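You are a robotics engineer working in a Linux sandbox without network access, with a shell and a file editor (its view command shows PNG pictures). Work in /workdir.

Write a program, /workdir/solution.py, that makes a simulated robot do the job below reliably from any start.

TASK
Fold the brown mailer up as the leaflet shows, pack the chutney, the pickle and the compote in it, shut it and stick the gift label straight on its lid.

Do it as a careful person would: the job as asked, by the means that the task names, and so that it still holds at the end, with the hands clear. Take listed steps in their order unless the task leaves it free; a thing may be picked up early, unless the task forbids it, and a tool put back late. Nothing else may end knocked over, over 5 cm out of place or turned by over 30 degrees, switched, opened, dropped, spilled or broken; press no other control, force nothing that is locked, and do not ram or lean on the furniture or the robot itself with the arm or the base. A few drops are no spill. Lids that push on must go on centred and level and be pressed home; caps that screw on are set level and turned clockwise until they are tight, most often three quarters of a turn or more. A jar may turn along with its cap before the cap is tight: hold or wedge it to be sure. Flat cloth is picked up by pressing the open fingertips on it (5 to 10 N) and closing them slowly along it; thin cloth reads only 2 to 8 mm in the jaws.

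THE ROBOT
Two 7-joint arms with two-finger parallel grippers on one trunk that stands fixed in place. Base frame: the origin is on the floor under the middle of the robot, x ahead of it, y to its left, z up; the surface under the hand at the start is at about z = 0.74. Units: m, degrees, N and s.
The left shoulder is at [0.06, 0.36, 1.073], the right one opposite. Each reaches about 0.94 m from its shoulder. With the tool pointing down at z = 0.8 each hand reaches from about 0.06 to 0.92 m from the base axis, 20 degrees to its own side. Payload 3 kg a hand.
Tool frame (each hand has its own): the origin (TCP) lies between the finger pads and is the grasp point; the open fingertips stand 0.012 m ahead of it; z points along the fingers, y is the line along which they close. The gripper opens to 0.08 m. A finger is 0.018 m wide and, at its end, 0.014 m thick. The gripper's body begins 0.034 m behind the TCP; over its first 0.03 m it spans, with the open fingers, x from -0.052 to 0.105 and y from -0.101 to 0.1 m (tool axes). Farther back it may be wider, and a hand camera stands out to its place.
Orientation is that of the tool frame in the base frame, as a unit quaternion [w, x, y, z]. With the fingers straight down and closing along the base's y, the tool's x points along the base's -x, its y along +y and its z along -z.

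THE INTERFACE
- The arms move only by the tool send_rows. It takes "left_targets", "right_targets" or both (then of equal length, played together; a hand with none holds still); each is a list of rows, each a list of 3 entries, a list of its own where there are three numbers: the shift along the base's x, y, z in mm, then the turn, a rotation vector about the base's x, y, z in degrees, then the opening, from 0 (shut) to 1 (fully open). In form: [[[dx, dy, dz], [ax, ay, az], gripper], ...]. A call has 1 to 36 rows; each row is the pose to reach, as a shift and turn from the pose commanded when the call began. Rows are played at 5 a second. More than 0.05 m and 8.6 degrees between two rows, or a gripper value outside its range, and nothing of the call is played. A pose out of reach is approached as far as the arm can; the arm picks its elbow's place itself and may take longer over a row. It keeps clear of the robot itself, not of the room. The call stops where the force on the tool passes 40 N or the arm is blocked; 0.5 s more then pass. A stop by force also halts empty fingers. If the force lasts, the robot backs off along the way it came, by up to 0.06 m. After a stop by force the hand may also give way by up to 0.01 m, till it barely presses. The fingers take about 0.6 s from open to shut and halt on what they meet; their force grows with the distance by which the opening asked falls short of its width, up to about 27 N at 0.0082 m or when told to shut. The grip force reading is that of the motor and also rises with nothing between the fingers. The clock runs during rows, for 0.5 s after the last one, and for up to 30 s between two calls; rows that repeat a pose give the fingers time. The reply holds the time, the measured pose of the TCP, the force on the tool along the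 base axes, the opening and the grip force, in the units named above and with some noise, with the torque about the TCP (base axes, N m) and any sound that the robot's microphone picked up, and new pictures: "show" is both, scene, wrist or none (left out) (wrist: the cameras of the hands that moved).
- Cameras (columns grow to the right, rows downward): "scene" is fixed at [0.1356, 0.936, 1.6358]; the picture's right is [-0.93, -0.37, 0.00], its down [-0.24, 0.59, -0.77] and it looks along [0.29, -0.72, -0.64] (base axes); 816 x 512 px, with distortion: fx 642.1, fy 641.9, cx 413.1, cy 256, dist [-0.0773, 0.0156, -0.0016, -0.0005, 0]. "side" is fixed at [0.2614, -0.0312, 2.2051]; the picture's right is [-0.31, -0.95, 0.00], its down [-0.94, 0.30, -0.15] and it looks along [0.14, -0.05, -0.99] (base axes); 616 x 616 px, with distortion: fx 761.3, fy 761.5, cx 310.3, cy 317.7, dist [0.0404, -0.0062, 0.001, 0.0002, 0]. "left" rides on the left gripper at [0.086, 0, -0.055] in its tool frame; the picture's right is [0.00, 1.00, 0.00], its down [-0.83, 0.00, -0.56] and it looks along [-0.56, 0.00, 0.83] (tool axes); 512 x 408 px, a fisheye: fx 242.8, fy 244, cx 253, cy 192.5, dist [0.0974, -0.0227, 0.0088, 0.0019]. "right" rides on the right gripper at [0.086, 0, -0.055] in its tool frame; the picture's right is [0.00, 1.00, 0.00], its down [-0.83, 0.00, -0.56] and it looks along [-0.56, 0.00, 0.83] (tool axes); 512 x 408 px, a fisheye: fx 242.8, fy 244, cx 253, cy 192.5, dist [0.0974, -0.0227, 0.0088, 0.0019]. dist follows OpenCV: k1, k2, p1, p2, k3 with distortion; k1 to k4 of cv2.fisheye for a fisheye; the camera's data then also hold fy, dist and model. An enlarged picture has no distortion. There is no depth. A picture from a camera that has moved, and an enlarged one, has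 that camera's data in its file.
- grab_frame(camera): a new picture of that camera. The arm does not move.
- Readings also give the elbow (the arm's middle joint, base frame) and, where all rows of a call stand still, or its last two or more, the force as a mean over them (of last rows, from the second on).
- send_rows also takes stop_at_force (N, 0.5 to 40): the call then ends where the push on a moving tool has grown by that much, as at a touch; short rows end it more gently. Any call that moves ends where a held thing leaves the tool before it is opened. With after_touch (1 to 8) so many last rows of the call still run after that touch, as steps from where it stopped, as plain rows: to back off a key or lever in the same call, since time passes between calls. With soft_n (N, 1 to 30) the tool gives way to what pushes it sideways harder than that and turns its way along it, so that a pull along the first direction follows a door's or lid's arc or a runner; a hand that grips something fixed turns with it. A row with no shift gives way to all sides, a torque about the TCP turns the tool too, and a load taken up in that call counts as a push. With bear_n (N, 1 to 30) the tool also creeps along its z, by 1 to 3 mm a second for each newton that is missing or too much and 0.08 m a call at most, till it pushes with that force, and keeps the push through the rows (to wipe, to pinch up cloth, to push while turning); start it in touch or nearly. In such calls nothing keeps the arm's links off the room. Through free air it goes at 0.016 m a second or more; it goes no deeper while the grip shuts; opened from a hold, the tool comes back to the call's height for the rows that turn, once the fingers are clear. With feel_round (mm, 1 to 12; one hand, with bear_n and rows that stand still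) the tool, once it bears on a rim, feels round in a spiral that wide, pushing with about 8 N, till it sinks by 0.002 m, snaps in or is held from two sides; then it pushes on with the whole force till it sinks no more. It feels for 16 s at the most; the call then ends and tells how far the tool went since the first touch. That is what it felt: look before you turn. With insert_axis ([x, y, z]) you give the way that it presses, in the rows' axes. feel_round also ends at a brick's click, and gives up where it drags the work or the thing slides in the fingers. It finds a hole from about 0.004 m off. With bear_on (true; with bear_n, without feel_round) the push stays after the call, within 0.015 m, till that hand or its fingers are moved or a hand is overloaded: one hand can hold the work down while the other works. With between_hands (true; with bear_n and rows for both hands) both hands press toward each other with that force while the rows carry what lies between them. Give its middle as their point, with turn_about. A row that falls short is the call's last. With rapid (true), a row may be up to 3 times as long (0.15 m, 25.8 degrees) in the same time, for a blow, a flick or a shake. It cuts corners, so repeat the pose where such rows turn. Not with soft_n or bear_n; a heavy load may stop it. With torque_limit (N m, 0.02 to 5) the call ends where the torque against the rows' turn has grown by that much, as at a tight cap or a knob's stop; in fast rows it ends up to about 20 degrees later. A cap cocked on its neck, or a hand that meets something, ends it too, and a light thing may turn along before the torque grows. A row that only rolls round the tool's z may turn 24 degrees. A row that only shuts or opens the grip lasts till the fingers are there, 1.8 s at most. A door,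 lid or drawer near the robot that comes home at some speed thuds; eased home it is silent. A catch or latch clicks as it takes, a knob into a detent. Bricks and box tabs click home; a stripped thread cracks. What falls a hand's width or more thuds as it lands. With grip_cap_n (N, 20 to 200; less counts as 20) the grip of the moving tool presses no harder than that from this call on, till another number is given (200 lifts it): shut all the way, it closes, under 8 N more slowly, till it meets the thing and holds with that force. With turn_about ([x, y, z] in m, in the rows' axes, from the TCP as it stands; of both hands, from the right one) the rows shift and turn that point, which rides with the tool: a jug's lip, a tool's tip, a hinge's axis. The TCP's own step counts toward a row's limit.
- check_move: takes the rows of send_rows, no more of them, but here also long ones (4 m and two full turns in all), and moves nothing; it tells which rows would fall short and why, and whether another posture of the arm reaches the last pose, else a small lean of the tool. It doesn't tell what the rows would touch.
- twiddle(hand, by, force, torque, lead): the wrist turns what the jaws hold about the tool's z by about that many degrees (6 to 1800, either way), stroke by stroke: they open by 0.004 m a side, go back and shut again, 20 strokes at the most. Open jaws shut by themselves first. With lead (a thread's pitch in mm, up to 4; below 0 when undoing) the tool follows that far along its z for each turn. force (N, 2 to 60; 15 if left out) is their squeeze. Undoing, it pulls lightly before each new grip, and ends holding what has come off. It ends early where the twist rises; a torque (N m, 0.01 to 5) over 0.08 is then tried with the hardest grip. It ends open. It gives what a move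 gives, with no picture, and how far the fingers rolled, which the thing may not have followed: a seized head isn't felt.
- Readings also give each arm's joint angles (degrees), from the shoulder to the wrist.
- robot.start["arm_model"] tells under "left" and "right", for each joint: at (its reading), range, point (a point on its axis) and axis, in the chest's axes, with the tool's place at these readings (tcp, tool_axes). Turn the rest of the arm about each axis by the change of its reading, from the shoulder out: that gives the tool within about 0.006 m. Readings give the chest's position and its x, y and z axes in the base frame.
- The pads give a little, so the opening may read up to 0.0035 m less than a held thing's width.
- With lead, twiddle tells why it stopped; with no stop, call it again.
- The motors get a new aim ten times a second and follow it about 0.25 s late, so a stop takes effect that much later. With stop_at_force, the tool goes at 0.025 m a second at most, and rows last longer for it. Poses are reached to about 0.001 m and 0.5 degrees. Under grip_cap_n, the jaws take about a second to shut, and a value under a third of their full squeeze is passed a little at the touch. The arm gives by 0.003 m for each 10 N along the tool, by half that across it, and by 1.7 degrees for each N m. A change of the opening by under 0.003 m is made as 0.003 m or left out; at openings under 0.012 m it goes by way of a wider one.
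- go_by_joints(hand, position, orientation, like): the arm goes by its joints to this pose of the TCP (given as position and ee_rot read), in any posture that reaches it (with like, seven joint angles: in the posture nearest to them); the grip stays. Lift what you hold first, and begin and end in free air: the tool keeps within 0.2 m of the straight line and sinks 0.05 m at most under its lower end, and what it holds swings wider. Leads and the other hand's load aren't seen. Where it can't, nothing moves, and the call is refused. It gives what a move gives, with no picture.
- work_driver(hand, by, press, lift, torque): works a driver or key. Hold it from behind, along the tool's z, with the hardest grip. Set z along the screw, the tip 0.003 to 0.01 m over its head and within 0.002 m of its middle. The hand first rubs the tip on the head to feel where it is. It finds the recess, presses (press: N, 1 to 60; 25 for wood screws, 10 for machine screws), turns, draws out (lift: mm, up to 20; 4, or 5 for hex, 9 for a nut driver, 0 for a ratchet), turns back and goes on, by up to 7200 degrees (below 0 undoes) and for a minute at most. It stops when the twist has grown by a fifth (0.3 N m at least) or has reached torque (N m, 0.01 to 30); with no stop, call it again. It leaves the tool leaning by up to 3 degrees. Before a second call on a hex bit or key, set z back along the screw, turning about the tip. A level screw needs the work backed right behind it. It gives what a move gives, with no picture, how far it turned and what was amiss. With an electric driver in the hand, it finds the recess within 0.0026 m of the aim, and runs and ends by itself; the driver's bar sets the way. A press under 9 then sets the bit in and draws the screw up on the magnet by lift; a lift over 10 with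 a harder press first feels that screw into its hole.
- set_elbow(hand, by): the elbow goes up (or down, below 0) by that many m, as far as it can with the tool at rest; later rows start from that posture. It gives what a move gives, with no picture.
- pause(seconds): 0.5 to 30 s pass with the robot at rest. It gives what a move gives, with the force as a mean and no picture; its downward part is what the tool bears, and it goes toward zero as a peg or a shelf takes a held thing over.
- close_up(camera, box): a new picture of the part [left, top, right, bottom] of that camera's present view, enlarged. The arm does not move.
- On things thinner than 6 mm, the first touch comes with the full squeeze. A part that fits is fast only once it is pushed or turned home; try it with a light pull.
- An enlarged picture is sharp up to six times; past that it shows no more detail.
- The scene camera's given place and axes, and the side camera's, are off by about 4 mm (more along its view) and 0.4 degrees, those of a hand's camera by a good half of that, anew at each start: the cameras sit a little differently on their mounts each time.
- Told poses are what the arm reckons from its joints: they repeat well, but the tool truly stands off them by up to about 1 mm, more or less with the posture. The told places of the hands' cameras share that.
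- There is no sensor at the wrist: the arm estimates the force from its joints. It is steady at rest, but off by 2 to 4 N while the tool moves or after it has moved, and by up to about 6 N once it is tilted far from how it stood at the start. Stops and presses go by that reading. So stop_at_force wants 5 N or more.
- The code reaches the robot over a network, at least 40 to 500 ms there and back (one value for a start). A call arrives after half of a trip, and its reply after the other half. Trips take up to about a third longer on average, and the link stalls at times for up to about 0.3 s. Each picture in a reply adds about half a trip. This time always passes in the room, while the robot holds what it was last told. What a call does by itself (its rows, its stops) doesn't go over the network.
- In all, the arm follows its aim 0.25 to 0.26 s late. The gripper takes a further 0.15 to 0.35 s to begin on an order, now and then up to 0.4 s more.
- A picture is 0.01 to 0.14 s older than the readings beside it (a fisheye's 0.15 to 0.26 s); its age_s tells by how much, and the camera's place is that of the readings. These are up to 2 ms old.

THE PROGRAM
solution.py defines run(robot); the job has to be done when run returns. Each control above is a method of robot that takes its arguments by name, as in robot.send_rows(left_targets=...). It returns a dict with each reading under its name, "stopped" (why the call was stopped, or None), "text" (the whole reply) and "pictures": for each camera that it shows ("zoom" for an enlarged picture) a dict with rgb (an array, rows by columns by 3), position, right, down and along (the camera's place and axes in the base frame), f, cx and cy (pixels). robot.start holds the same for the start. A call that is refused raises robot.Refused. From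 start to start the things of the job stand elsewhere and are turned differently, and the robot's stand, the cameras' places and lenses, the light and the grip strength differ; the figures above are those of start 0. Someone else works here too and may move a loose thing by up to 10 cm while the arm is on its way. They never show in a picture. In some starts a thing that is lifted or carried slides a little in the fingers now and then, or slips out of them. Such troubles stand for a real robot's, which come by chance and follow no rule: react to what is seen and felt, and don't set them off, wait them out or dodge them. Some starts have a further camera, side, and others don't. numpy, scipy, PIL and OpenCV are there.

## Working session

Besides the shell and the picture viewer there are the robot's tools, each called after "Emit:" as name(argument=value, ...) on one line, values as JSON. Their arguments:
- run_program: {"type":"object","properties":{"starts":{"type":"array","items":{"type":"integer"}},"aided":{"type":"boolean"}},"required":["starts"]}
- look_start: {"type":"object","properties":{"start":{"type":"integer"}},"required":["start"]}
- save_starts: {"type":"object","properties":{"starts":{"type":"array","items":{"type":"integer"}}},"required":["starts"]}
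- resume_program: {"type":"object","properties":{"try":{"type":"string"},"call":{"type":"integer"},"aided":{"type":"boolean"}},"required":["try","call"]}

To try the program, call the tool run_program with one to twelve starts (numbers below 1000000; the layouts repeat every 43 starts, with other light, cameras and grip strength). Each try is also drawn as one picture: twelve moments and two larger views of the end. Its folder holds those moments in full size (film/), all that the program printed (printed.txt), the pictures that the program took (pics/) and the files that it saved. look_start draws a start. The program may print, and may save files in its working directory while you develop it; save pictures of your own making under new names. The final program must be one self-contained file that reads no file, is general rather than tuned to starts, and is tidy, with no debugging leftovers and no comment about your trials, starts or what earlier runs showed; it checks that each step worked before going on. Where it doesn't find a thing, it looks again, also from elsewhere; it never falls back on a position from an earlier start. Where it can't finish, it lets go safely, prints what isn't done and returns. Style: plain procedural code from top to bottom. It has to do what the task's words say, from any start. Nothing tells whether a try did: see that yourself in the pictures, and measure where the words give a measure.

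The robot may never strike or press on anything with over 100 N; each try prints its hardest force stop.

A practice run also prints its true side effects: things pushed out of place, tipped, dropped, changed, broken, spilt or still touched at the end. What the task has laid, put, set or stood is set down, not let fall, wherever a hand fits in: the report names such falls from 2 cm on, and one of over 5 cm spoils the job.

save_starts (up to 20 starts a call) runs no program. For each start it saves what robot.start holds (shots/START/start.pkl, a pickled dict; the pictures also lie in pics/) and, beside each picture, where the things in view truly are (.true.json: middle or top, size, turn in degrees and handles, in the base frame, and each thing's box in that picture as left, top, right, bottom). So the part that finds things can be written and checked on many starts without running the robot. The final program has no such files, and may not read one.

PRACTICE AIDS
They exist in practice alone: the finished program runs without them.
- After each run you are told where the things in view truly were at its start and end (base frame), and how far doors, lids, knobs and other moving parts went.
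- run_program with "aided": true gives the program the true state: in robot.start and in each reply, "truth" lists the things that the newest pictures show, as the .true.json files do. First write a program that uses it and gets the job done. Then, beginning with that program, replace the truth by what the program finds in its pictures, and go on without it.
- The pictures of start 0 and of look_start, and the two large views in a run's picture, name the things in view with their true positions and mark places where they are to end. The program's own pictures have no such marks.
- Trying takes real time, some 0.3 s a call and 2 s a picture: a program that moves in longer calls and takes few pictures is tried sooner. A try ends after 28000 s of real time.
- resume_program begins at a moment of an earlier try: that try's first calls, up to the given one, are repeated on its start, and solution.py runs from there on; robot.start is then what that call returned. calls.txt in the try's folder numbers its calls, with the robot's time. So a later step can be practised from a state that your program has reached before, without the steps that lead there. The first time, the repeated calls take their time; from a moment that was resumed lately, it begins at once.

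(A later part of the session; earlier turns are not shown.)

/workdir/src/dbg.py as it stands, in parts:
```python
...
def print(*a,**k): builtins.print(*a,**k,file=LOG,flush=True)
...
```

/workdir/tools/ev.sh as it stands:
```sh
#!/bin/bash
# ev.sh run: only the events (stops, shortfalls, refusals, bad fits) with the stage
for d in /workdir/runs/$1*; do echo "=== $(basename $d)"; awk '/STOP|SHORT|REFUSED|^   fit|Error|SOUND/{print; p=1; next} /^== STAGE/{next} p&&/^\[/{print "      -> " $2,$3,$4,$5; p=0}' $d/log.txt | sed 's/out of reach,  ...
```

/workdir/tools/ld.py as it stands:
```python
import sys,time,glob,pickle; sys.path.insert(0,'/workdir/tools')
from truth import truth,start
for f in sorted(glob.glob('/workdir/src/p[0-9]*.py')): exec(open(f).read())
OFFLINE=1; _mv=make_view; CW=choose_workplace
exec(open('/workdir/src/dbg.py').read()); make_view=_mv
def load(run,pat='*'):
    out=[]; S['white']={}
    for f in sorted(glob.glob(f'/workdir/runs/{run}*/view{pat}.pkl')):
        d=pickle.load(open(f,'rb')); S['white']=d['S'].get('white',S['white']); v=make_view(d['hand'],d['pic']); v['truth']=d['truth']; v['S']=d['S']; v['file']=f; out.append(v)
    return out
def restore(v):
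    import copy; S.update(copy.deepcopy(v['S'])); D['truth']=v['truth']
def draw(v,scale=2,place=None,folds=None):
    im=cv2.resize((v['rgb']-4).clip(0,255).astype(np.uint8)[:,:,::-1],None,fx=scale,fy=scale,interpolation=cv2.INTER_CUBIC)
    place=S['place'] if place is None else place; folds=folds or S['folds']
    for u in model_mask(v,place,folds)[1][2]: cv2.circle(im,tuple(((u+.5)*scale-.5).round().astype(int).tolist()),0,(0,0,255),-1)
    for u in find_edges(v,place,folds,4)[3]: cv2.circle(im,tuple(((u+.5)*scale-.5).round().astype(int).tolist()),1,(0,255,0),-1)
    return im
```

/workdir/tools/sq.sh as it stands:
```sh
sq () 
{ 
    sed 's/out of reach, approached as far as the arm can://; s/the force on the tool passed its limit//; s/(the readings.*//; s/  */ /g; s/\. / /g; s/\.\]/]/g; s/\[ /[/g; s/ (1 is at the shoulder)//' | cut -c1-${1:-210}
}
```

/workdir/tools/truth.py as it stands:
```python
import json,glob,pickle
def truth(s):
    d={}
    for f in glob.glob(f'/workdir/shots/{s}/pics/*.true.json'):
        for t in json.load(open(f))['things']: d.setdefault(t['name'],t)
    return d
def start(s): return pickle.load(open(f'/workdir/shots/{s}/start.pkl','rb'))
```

View /workdir/runs/076_start41/end_scene.png

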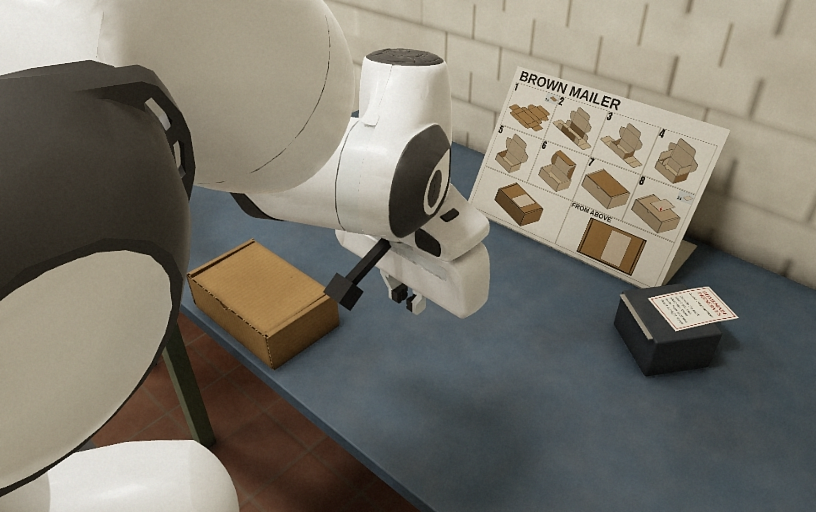

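```bash
cd /workdir; cat > tools/moves.py <<'E'
# moves.py run : moments at which label/feeder/jars/mailer jump
import sys,glob,pickle,numpy as np
for r in sys.argv[1:]:
  for d in sorted(glob.glob(f'/workdir/runs/{r}*')):
    last={}; out=[]
    for f in sorted(glob.glob(d+'/view*.pkl')):
        for n,t in pickle.load(open(f,'rb'))['truth'].items():
            if n in('gift label','label feeder','chutney','pickle','compote'):
                c=np.array(t['centre'])*1000
                if n in last and np.linalg.norm(c-last[n][1])>8: out.append(f"{n[:5]} {last[n][0]}-{f[-8:-4]} {np.round(c-last[n][1]).astype(int).tolist()}")
                last[n]=f[-8:-4],c
    print(d.split('/')[-1],' | '.join(out))
E
python3 tools/moves.py 076 072; sed -n 513,530p runs/076_start41/calls.txt; ls runs/076_start41/view5*
```

```text
076_start2 compo 032l-042l [35, 84, 0] | chutn 042l-052l [111, 156, 0] | pickl 052l-063l [-94, 233, 0] | chutn 390l-397r [-74, -258, 86] | chutn 397r-404l [35, -231, -83] | chutn 404l-410l [29, 0, 0] | pickl 414l-419l [57, -81, 0] | pickl 431l-438r [-223, -206, 91] | pickl 438r-445l [12, -200, -88] | pickl 445l-451l [0, 24, 0] | compo 455l-462r [-146, -198, 90] | compo 462r-469l [9, -262, -87] | chutn 473r-502l [-8, 4, 0] | pickl 473r-502l [-7, 6, 0] | compo 473r-502l [-9, 4, 0] | gift  506r-515l [54, 380, 106] | gift  515l-524l [-29, 0, -111]
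076_start20 compo 032l-040l [-3, 8, 0] | compo 043l-054l [-65, 144, 0] | chutn 054l-066l [160, 250, 0] | pickl 066l-078l [39, 307, 0] | chutn 378l-385r [-59, -336, 90] | chutn 385r-392l [36, -231, -87] | chutn 392l-398l [29, 1, 0] | pickl 402l-409r [-151, -367, 91] | pickl 409r-416l [15, -200, -88] | pickl 416l-422l [1, 25, 0] | compo 426l-433r [-128, -277, 91] | compo 433r-440l [10, -262, -88] | chutn 444r-475l [-8, 4, 0] | pickl 444r-475l [-10, 5, 0] | compo 444r-475l [-8, 3, 0] | gift  479r-488l [-10, 283, 106] | gift  488l-497l [-28, 0, -110]
076_start31 compo 036l-046l [-5, 70, 0] | chutn 046l-056l [-125, 259, 0] | pickl 056l-067l [244, 166, 0] | chutn 364l-371r [-95, -185, 91] | chutn 371r-378l [34, -231, -88] | chutn 378l-384l [29, 2, 0] | pickl 388l-395r [-187, -216, 90] | pickl 395r-402l [11, -199, -87] | pickl 402l-408l [0, 26, 0] | compo 412l-419r [-169, -125, 90] | compo 419r-426l [9, -262, -87] | gift  479r-490l [72, 441, 107] | gift  490l-499l [-36, -1, -112]
076_start33 compo 032l-042l [23, 171, 0] | chutn 042l-052l [-36, 338, 0]
076_start41 compo 032l-042l [2, 221, 0] | chutn 042l-052l [-166, 270, 0] | pickl 052l-063l [229, 138, 0] | chutn 420l-427r [-97, -192, 91] | chutn 427r-434l [34, -231, -88] | chutn 434l-440l [28, 0, 0] | pickl 444l-451r [-263, -133, 90] | pickl 451r-458l [12, -200, -87] | pickl 458l-464l [1, 25, 0] | compo 468l-475r [-168, -134, 90] | compo 475r-482l [8, -262, -87] | pickl 486r-515l [-8, 5, 0] | compo 486r-515l [-8, 3, 0] | gift  515l-519r [64, -46, -1]
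076_start6 compo 032l-042l [-13, 192, 0] | chutn 042l-052l [-181, 260, 0] | pickl 052l-063l [238, 200, 0] | chutn 415l-422r [-135, -313, 91] | chutn 422r-429l [33, -231, -88] | chutn 429l-435l [29, 0, 0] | pickl 440l-447r [-227, -343, 91] | pickl 447r-454l [14, -201, -88] | pickl 454l-460l [0, 25, 0] | compo 464l-471r [-207, -253, 91] | compo 471r-478l [8, -263, -88] | compo 482r-511l [-7, 5, 0] | gift  530r-539l [-42, 338, 106] | gift  539l-548l [-28, 1, -111]
072_start12 compo 032l-042l [6, 133, 0] | chutn 042l-052l [-173, 318, 0] | pickl 052l-063l [-78, 78, 0] | chutn 330l-337r [-151, -171, 91] | chutn 337r-344l [49, -227, -88] | chutn 344l-350l [28, 3, 0] | pickl 354l-361r [-62, -155, 86] | pickl 361r-368l [24, -200, -83] | pickl 368l-374l [-1, 23, 0] | compo 378l-385r [-225, -111, 91] | compo 385r-392l [27, -262, -88] | chutn 396r-424l [-9, 3, 0] | pickl 396r-424l [-10, 3, 0] | compo 396r-424l [-10, 2, 0] | gift  428r-435l [-92, 476, 108] | gift  435l-444l [-32, -3, -113]
072_start16 compo 032l-042l [-79, 47, 0] | chutn 042l-052l [141, 122, 0] | pickl 052l-063l [34, 280, 0] | chutn 364l-371r [-40, -158, 88] | chutn 371r-378l [38, -230, -85] | chutn 378l-384l [26, 0, 0] | pickl 388l-395r [-129, -189, 90] | pickl 395r-402l [11, -200, -87] | pickl 402l-409l [-1, 25, 0] | compo 413l-420r [-112, -100, 91] | compo 420r-428l [10, -262, -88] | gift  464r-472l [-161, 381, 108] | chutn 472l-481l [-13, -5, 0] | pickl 472l-481l [-11, -2, 0] | compo 472l-481l [-16, -2, 0] | gift  472l-481l [-41, -3, -113]
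072_start20 compo 032l-043l [-67, 152, 0] | chutn 043l-055l [161, 250, 0] | pickl 055l-067l [39, 307, 0]
072_start31 compo 036l-046l [-6, 70, 0] | chutn 046l-056l [-125, 259, 0] | pickl 056l-067l [244, 165, 0] | chutn 327l-334r [-90, -190, 91] | chutn 334r-341l [32, -232, -88] | chutn 341l-347l [30, 0, 0] | pickl 351l-358r [-181, -220, 91] | pickl 358r-365l [11, -200, -88] | pickl 365l-371l [1, 24, 0] | compo 375l-382r [-158, -131, 91] | compo 382r-389l [3, -263, -88]
072_start41 compo 032l-042l [2, 221, 0] | chutn 042l-052l [-165, 269, 0] | pickl 052l-063l [229, 139, 0]
513 859.4 s send_rows
514 860.6 s pause
515 860.8 s grab_frame
516 862.6 s send_rows
517 868.0 s go_by_joints
518 869.2 s pause
519 869.5 s grab_frame
520 871.2 s send_rows
521 872.5 s pause
522 872.7 s grab_frame
523 879.5 s go_by_joints
524 879.7 s check_move
525 887.3 s go_by_joints
526 887.6 s check_move
527 890.2 s send_rows
528 891.6 s send_rows
529 897.6 s go_by_joints
530 898.8 s pause
runs/076_start41/view515l.pkl
runs/076_start41/view519r.pkl
runs/076_start41/view523r.pkl
runs/076_start41/view532l.pkl
runs/076_start41/view541l.pkl
runs/076_start41/view543l.pkl
runs/076_start41/view548r.pkl
runs/076_start41/view557l.pkl
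runs/076_start41/view566l.pkl
runs/076_start41/view568l.pkl
runs/076_start41/view573r.pkl
runs/076_start41/view582l.pkl
runs/076_start41/view591l.pkl
runs/076_start41/view593l.pkl
```

```bash
cd /workdir; . tools/sq.sh; for s in 2 20 6; do echo "=== $s"; sed -n '/STAGE 4/,/STAGE 6/p' runs/076_start$s/log.txt | grep -v '^   fit\|bend_flap\|STAGE' | sed -n '5,$p' | sq 200; done
```

```text
=== 2
 SOUND 267 heard: click, click
 STOP 267 stopped in row 2 (left hand): at 40 N 
 mv 268 l[2.6 116.8 25.7] g28.2 F[1 1 3] rfe=88
[273 439s] latch left True | [-2.6 -3.6 0.1] lo=37/90 lr=0/89 li=55/90 rfe=92/87 ri=25 | F [0 -1 0] [4 1 17] sw [0, -35]
[276 443s] observe ['left'] left outer 152 0.98 | [-0.3 -0.7 -0.5] rfe=92/87 ri=25 | F [1 -0 1] [3 1 18] sw [6, -35]
[280 450s] observe ['right'] 248 0.96 | [0.3 -1.3 -0.2] rfe=92/86 ri=23 | F [2 0 2] [-0 1 -0] sw [6, 17]
[285 458s] hold_left_ridge | [0.4 -0.9 -0.3] ri=23 | F [-2 -2 14] [-0 1 0] sw [-6, 17]
[287 459s] observe ['right'] 244 0.95 | [0.7 -0.7 -0.2] ri=23 | F [-2 -2 14] [-0 1 0] sw [-6, 17]
[294 471s] observe ['right'] right inner 205 0.90 | [1 0 -0.5] ri=74/71 | F [-2 -1 14] [0 1 -0] sw [-6, 27]
 SHORT 298 right hand row 7 (row 7: the arm would meet the other arm; short by 0.006 m and 0.0 degrees)
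 mv 298 r[-0.4 -109.2 120.7] g2.9 F[-2 -3 3] ro=83 rr=-3 ri=21
[299 481s] raise_side_wall right | [0.3 0.3 -0.5] rbe=92/89 rfe=92/89 ri=74/59 | F [-1 -0 14] [-1 -0 -1] sw [-6, 40]
 SHORT 300 right hand row 1 (row 1: the arm would meet the other arm; short by 0.012 m and 0.0 degrees)
 mv 300 r[-0.4 -109.7 122.8] g49.9 F[-1 -1 -2] ri=59
[308 489s] observe ['right'] right outer 158 0.82 | [0.7 -0.6 -0.4] ro=39 ri=58 | F [0 0 14] [0 1 -2] sw [-6, 40]
[313 504s] roll_in right True | [0.8 -2.7 -0.1] ro=39/90 rr=0/14 ri=58/139 | F [-1 1 14] [0 2 5] sw [-6, 48]
 STOP 338 stopped in row 2 (right hand): at 42 N 
 mv 339 r[2.4 -113.2 28.1] g27.9 F[-1 -1 3] rr=66 ri=109
[347 546s] latch right False | [0.5 4.7 0.1] rbe=92/89 ro=39/52 rr=0/38 ri=58/75 | F [-1 -1 12] [1 0 -2] sw [-6, 51]
[352 550s] observe ['right'] right outer 186 0.81 | [0.2 -2 0.6] ro=52 rr=35/38 ri=77/75 | F [-1 -1 12] [1 1 -1] sw [-6, 50]
[357 564s] roll_in right True | [0.5 -2.4 0.6] rbe=92/90 ro=52/89 rr=35/53 ri=77/106 | F [0 0 12] [-1 2 1] sw [-6, 47]
 SOUND 362 heard: click, click
[366 578s] latch right True | [1.5 -1 1.2] li=90/93 ro=52/90 rr=35/88 ri=77/91 | F [0 -3 12] [-1 -2 -1] sw [-6, 49]
[369 580s] observe ['right'] right outer 130 0.90 | [1.1 1 -0.3] li=90/93 | F [-1 -4 12] [0 1 -0] sw [-6, 48]
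[373 586s] observe ['left'] 148 0.97 | [-0 -0.3 -0.5] lr=90/87 li=90/93 | F [2 -0 1] [1 0 -1] sw [6, 48]
=== 20
 SOUND 277 heard: click, click
[281 442s] latch left True | [-0.5 -2.8 -0.1] lo=36/90 lr=0/88 li=55/91 rbe=92/88 rfe=92/87 ri=25 rw=0/-4 | F [1 -2 -1] [2 1 15] sw [-4, 35]
[284 445s] observe ['left'] left outer 155 0.98 | [-0.5 -0.3 -0.3] rbe=92/88 rfe=92/87 ri=25 rw=0/-4 | F [2 -2 -1] [2 1 16] sw [-4, 35]
[288 454s] observe ['right'] 248 0.96 | [0.2 -0.4 -0.3] rfe=92/85 ri=24 rw=0/-4 | F [0 -1 -2] [0 -1 2] sw [-4, 17]
[293 460s] hold_left_ridge | [0.1 -0.3 -0.2] ri=24 rw=0/-4 | F [-4 -0 11] [0 0 1] sw [9, 17]
[295 462s] observe ['right'] 248 0.96 | [-0.1 -0.2 -0.1] ri=24 rw=0/-4 | F [-4 -0 10] [1 0 1] sw [9, 17]
[302 474s] observe ['right'] right inner 213 0.93 | [0.4 0.3 -0.4] ri=73/70 | F [-4 -2 13] [-1 -1 0] sw [9, 44]
 SHORT 306 right hand row 6 (row 6: joint 1 at its end; short by 0.015 m and 0.0 degrees)
 mv 306 r[0.2 -133.5 113.6] g3.0 F[-1 -3 0] lr=88 rfe=88 ro=64 ri=38 rw=-4
[307 482s] raise_side_wall right | [-0.1 -0.1 -0.3] rbe=92/88 rfe=92/88 ri=73/62 rw=0/-4 | F [-1 -2 11] [-0 -1 2] sw [9, 84]
[311 488s] observe ['right'] right outer 153 0.81 | [0.7 0.2 -0.8] ro=27 ri=55/62 | F [-0 -2 10] [1 -1 1] sw [9, 7]
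 STOP 314 stopped in row 1 (left hand): at 40 N 
 mv 315 r[-0.9 -186.3 47.1] g3.0 F[1 1 1] lr=87 rbe=88 rfe=88 ro=18 ri=66
 SHORT 316 right hand row 6 (row 6: joint 1 at its end; short by 0.015 m and 0.0 degrees)
 mv 316 r[0.7 -134 114.1] g2.7 F[1 -3 0] lr=87 li=94 ro=68 rr=-2 ri=30 rw=-4
[317 497s] raise_side_wall right | [-2.9 8.1 0.4] lr=90/86 li=90/94 rfe=92/88 ro=27/39 ri=55/62 rw=0/-4 | F [2 -3 11] [1 -1 0] sw [8, 84]
[321 502s] observe ['right'] right outer 142 0.88 | [1.5 6.8 -0.1] lr=90/85 li=90/95 ro=36 ri=55/63 | F [1 -4 11] [-1 0 0] sw [8, 7]
 SHORT 324 right hand row 2 (row 2: joint 1 at its end; short by 0.012 m and 5.0 degrees)
 mv 324 r[-0.4 -124.9 71 ] g50.1 F[1 -0 2] lr=84 li=95 ro=54 rr=5 ri=104
[324 509s] roll_in right False | [1.9 5.7 0.2] lr=90/84 li=90/95 rbe=93/88 rfe=92/88 ro=36/54 rr=0/5 ri=55/104 | F [0 -3 12] [1 -0 2] sw [8, 46]
[335 519s] observe ['right'] right outer 183 0.72 | [2.8 1.7 1.5] lr=90/86 li=90/95 ro=50 rr=34/2 ri=76/70 | F [0 -2 10] [-2 1 0] sw [8, -16]
[339 531s] roll_in right True | [4.1 -6.4 2 ] lr=90/86 li=90/94 ro=50/90 rr=34/17 ri=76/138 | F [1 -4 15] [0 5 8] sw [8, 85]
 STOP 340 stopped in row 3 (left hand): at 40 N 
 mv 341 r[-0.4 -95.8 35.1] g19.8 F[-1 -2 0] lr=85 li=95 rr=28 ri=134
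 SOUND 346 heard: click, click
[352 546s] latch right True | [5.8 -1.4 1 ] lr=90/85 li=90/96 rbe=93/90 ro=50/90 rr=34/88 ri=76/91 rw=0/-4 | F [1 -4 11] [0 -0 -1] sw [8, 80]
[356 551s] observe ['right'] right outer 146 0.98 | [0.9 0.3 -0.3] lr=90/84 li=90/96 rw=0/-4 | F [1 -4 10] [-1 -2 1] sw [8, 14]
[360 556s] observe ['left'] 155 0.97 | [-0.5 0 -0.2] lr=90/84 li=90/96 rw=0/-4 | F [0 -1 -2] [-2 -1 0] sw [-4, 14]
=== 6
 SOUND 285 heard: click, click
[288 440s] latch left True | [-0.7 -3 -0.4] lo=37/90 lr=0/88 li=55/91 rbe=91/88 rfe=92/87 ri=25 rw=0/-8 | F [1 -3 2] [0 -2 13] sw [-4, 27]
[291 443s] observe ['left'] left outer 153 0.98 | [-0.1 0.4 -0.2] rbe=91/88 rfe=92/87 ri=25 rw=0/-8 | F [1 -2 -1] [-0 -2 13] sw [2, 27]
[295 450s] observe ['right'] 245 0.93 | [-0.5 -0.1 0.2] rfe=92/87 ri=23 rw=0/-8 | F [0 -2 -1] [-0 -0 0] sw [2, 18]
[300 457s] hold_left_ridge | [-0.6 -0.2 0.2] ri=23 | F [-2 -3 13] [0 1 -2] sw [-12, 18]
[302 458s] observe ['right'] 222 0.84 | [-0 0.9 0.3] ri=22/24 | F [-2 -3 12] [0 1 -2] sw [-12, 18]
[309 470s] observe ['right'] right inner 218 0.94 | [0.3 0.7 -0.3] ri=74/70 | F [-1 -1 13] [0 1 -0] sw [-12, 20]
 SHORT 313 right hand row 7 (row 7: the arm would meet the other arm; short by 0.01 m and 0.0 degrees)
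 mv 313 r[-0.2 -113.9 120.3] g2.8 F[-1 -2 1] ro=80 rr=-2 ri=24 rw=-8
[314 480s] raise_side_wall right | [-0.7 0.9 -0.4] rbe=92/89 rfe=92/89 ri=74/58 rw=0/-8 | F [-0 -2 13] [-1 2 -0] sw [-12, 28]
 SHORT 315 right hand row 1 (row 1: the arm would meet the other arm; short by 0.014 m and 0.0 degrees)
 mv 315 r[-0.2 -113.4 120.6] g50.0 F[-1 2 -1] ri=58 rw=-8
[318 484s] observe ['right'] right outer 125 0.82 | [-0.7 -0.9 0.7] ro=37 ri=55/58 | F [0 -2 14] [0 3 -1] sw [-12, 18]
[322 493s] roll_in right True | [-0.7 -1.9 0.7] ro=37/90 rr=0/13 ri=55/140 | F [-0 -1 14] [3 2 4] sw [-12, 17]
 STOP 326 stopped in row 2 (left hand): at 40 N 
 mv 327 r[0.7 -118.4 30.4] g45.1 F[0 4 -1] lr=88 rr=36 ri=129
 STOP 349 stopped in row 2 (right hand): at 42 N 
 mv 350 r[2.6 -114.4 27.7] g28.3 F[-1 2 3] lr=88 rr=72 ri=100
[362 540s] latch right False | [-0.2 6.2 0.8] li=90/93 rbe=92/89 rfe=92/89 ro=37 rr=0/42 ri=55/74 rw=0/-8 | F [-0 -0 9] [1 0 -2] sw [-12, 15]
[365 542s] observe ['right'] right outer 153 0.90 | [-0.6 0.7 1 ] li=90/93 ro=52 rr=35/42 ri=77/74 | F [-0 -0 9] [-1 1 -1] sw [-12, 8]
 STOP 369 stopped in row 5 (left hand): at 40 N 
 mv 370 r[-0.3 -91.4 47.9] g31.5 F[-0 -0 -0] lr=86 li=93 ro=88 rr=53
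[370 553s] roll_in right False | [-0.6 -4.4 0.9] lr=90/86 li=90/93 rfe=92/89 ro=52/88 rr=35/53 ri=77/92 | F [1 0 14] [-0 -0 -0] sw [-12, 2]
 SHORT 371 right hand row 2 (row 2: the arm would meet the other arm; short by 0.029 m and 0.0 degrees)
 mv 371 r[-0.3 -91 106.5] g27.6 F[-1 -0 -1] lr=86 li=93 rr=43 ri=74 rw=-8
[374 557s] observe ['right'] right outer 212 0.86 | [-0.7 -1.4 0.7] lr=90/86 li=90/93 ro=52 rr=34/43 ri=76/74 | F [2 -2 14] [1 0 -1] sw [-12, 0]
[378 568s] roll_in right True | [-0.7 -2.1 0.8] lr=90/86 li=90/93 ro=52/89 rr=34/58 ri=76/100 | F [2 -1 14] [-1 2 -2] sw [-12, -9]
 STOP 382 stopped in row 2 (left hand): at 40 N 
 mv 383 r[-0.3 -119.1 28.2] g45.1 F[-0 3 -0] lr=86 li=93 rr=68 ri=104
 SOUND 385 heard: click, click
[391 584s] latch right True | [-0.7 2.6 0.4] lr=90/86 li=90/94 ro=52/90 rr=34/87 ri=76/92 rw=0/-8 | F [1 -3 10] [-0 0 -1] sw [-12, -8]
[394 588s] observe ['right'] right outer 147 0.96 | [0.3 1.1 -0 ] lr=90/86 li=90/94 rr=90/87 rw=0/-8 | F [2 -3 10] [-0 -0 0] sw [-12, -4]
[398 592s] observe ['left'] 148 0.97 | [0.1 0.5 -0.1] lr=90/85 li=90/94 rr=90/87 rw=0/-8 | F [2 -4 0] [-1 0 -1] sw [2, -4]
```

```bash
cd /workdir
cat tools/ik.py; cat > /tmp/a.py <<'E'
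exec(open('/workdir/tools/ld.py').read()); print=builtins.print
for s in (0,20,2,6):
    st=start(s); print(s,st['arm_model']['right']['range'],np.round(st['arm_model']['right']['point'],3).tolist()[:2],np.round(st['arm_model']['right']['axis'],2).tolist()[:2])
E
python3 /tmp/a.py; grep -h choose_workplace runs/07[26]*/log.txt | cut -c1-50
```

```text
exec(open('/workdir/tools/ld.py').read()); P=builtins.print
st=start(12); S.update(last=st,arm_model=st['arm_model'],place=vec(470,0,0))
def ik(hand,pose,elbow=20,w=0.2):
    low, high = np.array(S['arm_model'][hand]['range']).T
    def misses(angles):
        position, rotation, joints = arm_chain(hand, angles)
        return np.r_[position - pose[0], 3 * turn_between(pose[1], rotation), w * (swivel(hand, joints) - elbow)]
    ps=[least_squares(misses, vec(0, 25, -10 * SIDE[hand], 130, 0, 25, roll), bounds=(low + 3, high - 3),max_nfev=60) for roll in (-135, -45, 45)]
    b=min(ps,key=lambda p:round(p.cost,2)); j=arm_chain(hand,b.x)[2]
    return np.linalg.norm(b.fun[:6]),b.x,swivel(hand,j),j[5],j[3]
0 [[-164.0, 164.0], [-99.0, 99.0], [-164.0, 164.0], [6.0, 174.0], [-164.0, 164.0], [-33.0, 179.0], [-209.0, 119.0]] [[0.06, -0.36, 0.0], [0.06, -0.36, 0.0]] [[0.0, 0.0, 1.0], [-0.09, 1.0, 0.0]]
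20 [[-164.0, 164.0], [-99.0, 99.0], [-164.0, 164.0], [6.0, 174.0], [-164.0, 164.0], [-33.0, 179.0], [-209.0, 119.0]] [[0.06, -0.36, 0.0], [0.06, -0.36, 0.0]] [[0.0, 0.0, 1.0], [-0.4, 0.91, 0.0]]
2 [[-164.0, 164.0], [-99.0, 99.0], [-164.0, 164.0], [6.0, 174.0], [-164.0, 164.0], [-33.0, 179.0], [-209.0, 119.0]] [[0.06, -0.36, 0.0], [0.06, -0.36, 0.0]] [[0.0, 0.0, 1.0], [-0.53, 0.85, 0.0]]
6 [[-164.0, 164.0], [-99.0, 99.0], [-164.0, 164.0], [6.0, 174.0], [-164.0, 164.0], [-33.0, 179.0], [-209.0, 119.0]] [[0.06, -0.36, 0.0], [0.06, -0.36, 0.0]] [[0.0, 0.0, 1.0], [-0.43, 0.9, 0.0]]
[28 26s] choose_workplace [465.  30.   0.] | [-1. 
[28 26s] choose_workplace [390. -50.   0.] | [ 0.5
[28 25s] choose_workplace [415. 200.   0.] | [-0.6
[32 40s] choose_workplace [450.  60.   0.] | [ 0.2
[28 30s] choose_workplace [475.  60.   0.] | [-0.7
[28 30s] choose_workplace [430. 130.   0.] | [ 0.3
[28 29s] choose_workplace [415. 200.   0.] | [-0.6
[32 42s] choose_workplace [450.  60.   0.] | [ 0.4
[28 30s] choose_workplace [445. 170.   0.] | [ 0.2
[28 32s] choose_workplace [475.  60.   0.] | [-0.8
[28 27s] choose_workplace [490. 180.   0.] | [-0.1
```

```bash
cd /workdir && ls src tools && wc -l src/*.py && cat mk.sh
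```

```text
src:
dbg.py
p0_base.py
p1_model.py
p2_vision.py
p2b_things.py
p3_robot.py
p4_place.py
p5_clear.py
p6_fold.py
p7_pack.py
p8_label.py
p9_run.py
x_drag.py
x_label.py
x_latch.py
x_survey.py

tools:
cam.py
ed.py
ev.sh
ik.py
ld.py
lg.py
lg.sh
mont.py
moves.py
off.py
pack.py
sq.sh
truth.py
v1.py
v10.py
v2.py
v3.py
v4.py
v5.py
v6.py
v7.py
v8.py
v9.py
vt.py
  113 src/dbg.py
   73 src/p0_base.py
   68 src/p1_model.py
  155 src/p2_vision.py
   57 src/p2b_things.py
  217 src/p3_robot.py
  152 src/p4_place.py
  121 src/p5_clear.py
  293 src/p6_fold.py
  184 src/p7_pack.py
   95 src/p8_label.py
    7 src/p9_run.py
   14 src/x_drag.py
   18 src/x_label.py
   18 src/x_latch.py
   18 src/x_survey.py
 1603 total
#!/bin/bash
# mk.sh [x_name]: dev build (with dbg);  mk.sh final: the clean program
cd /workdir/src
if [ "$1" = final ]; then cat p[0-9]*.py > ../solution.py; else cat p[0-9]*.py dbg.py ${1:+$1.py} > ../solution.py; fi
python3 -m py_compile ../solution.py && wc -l ../solution.py
```

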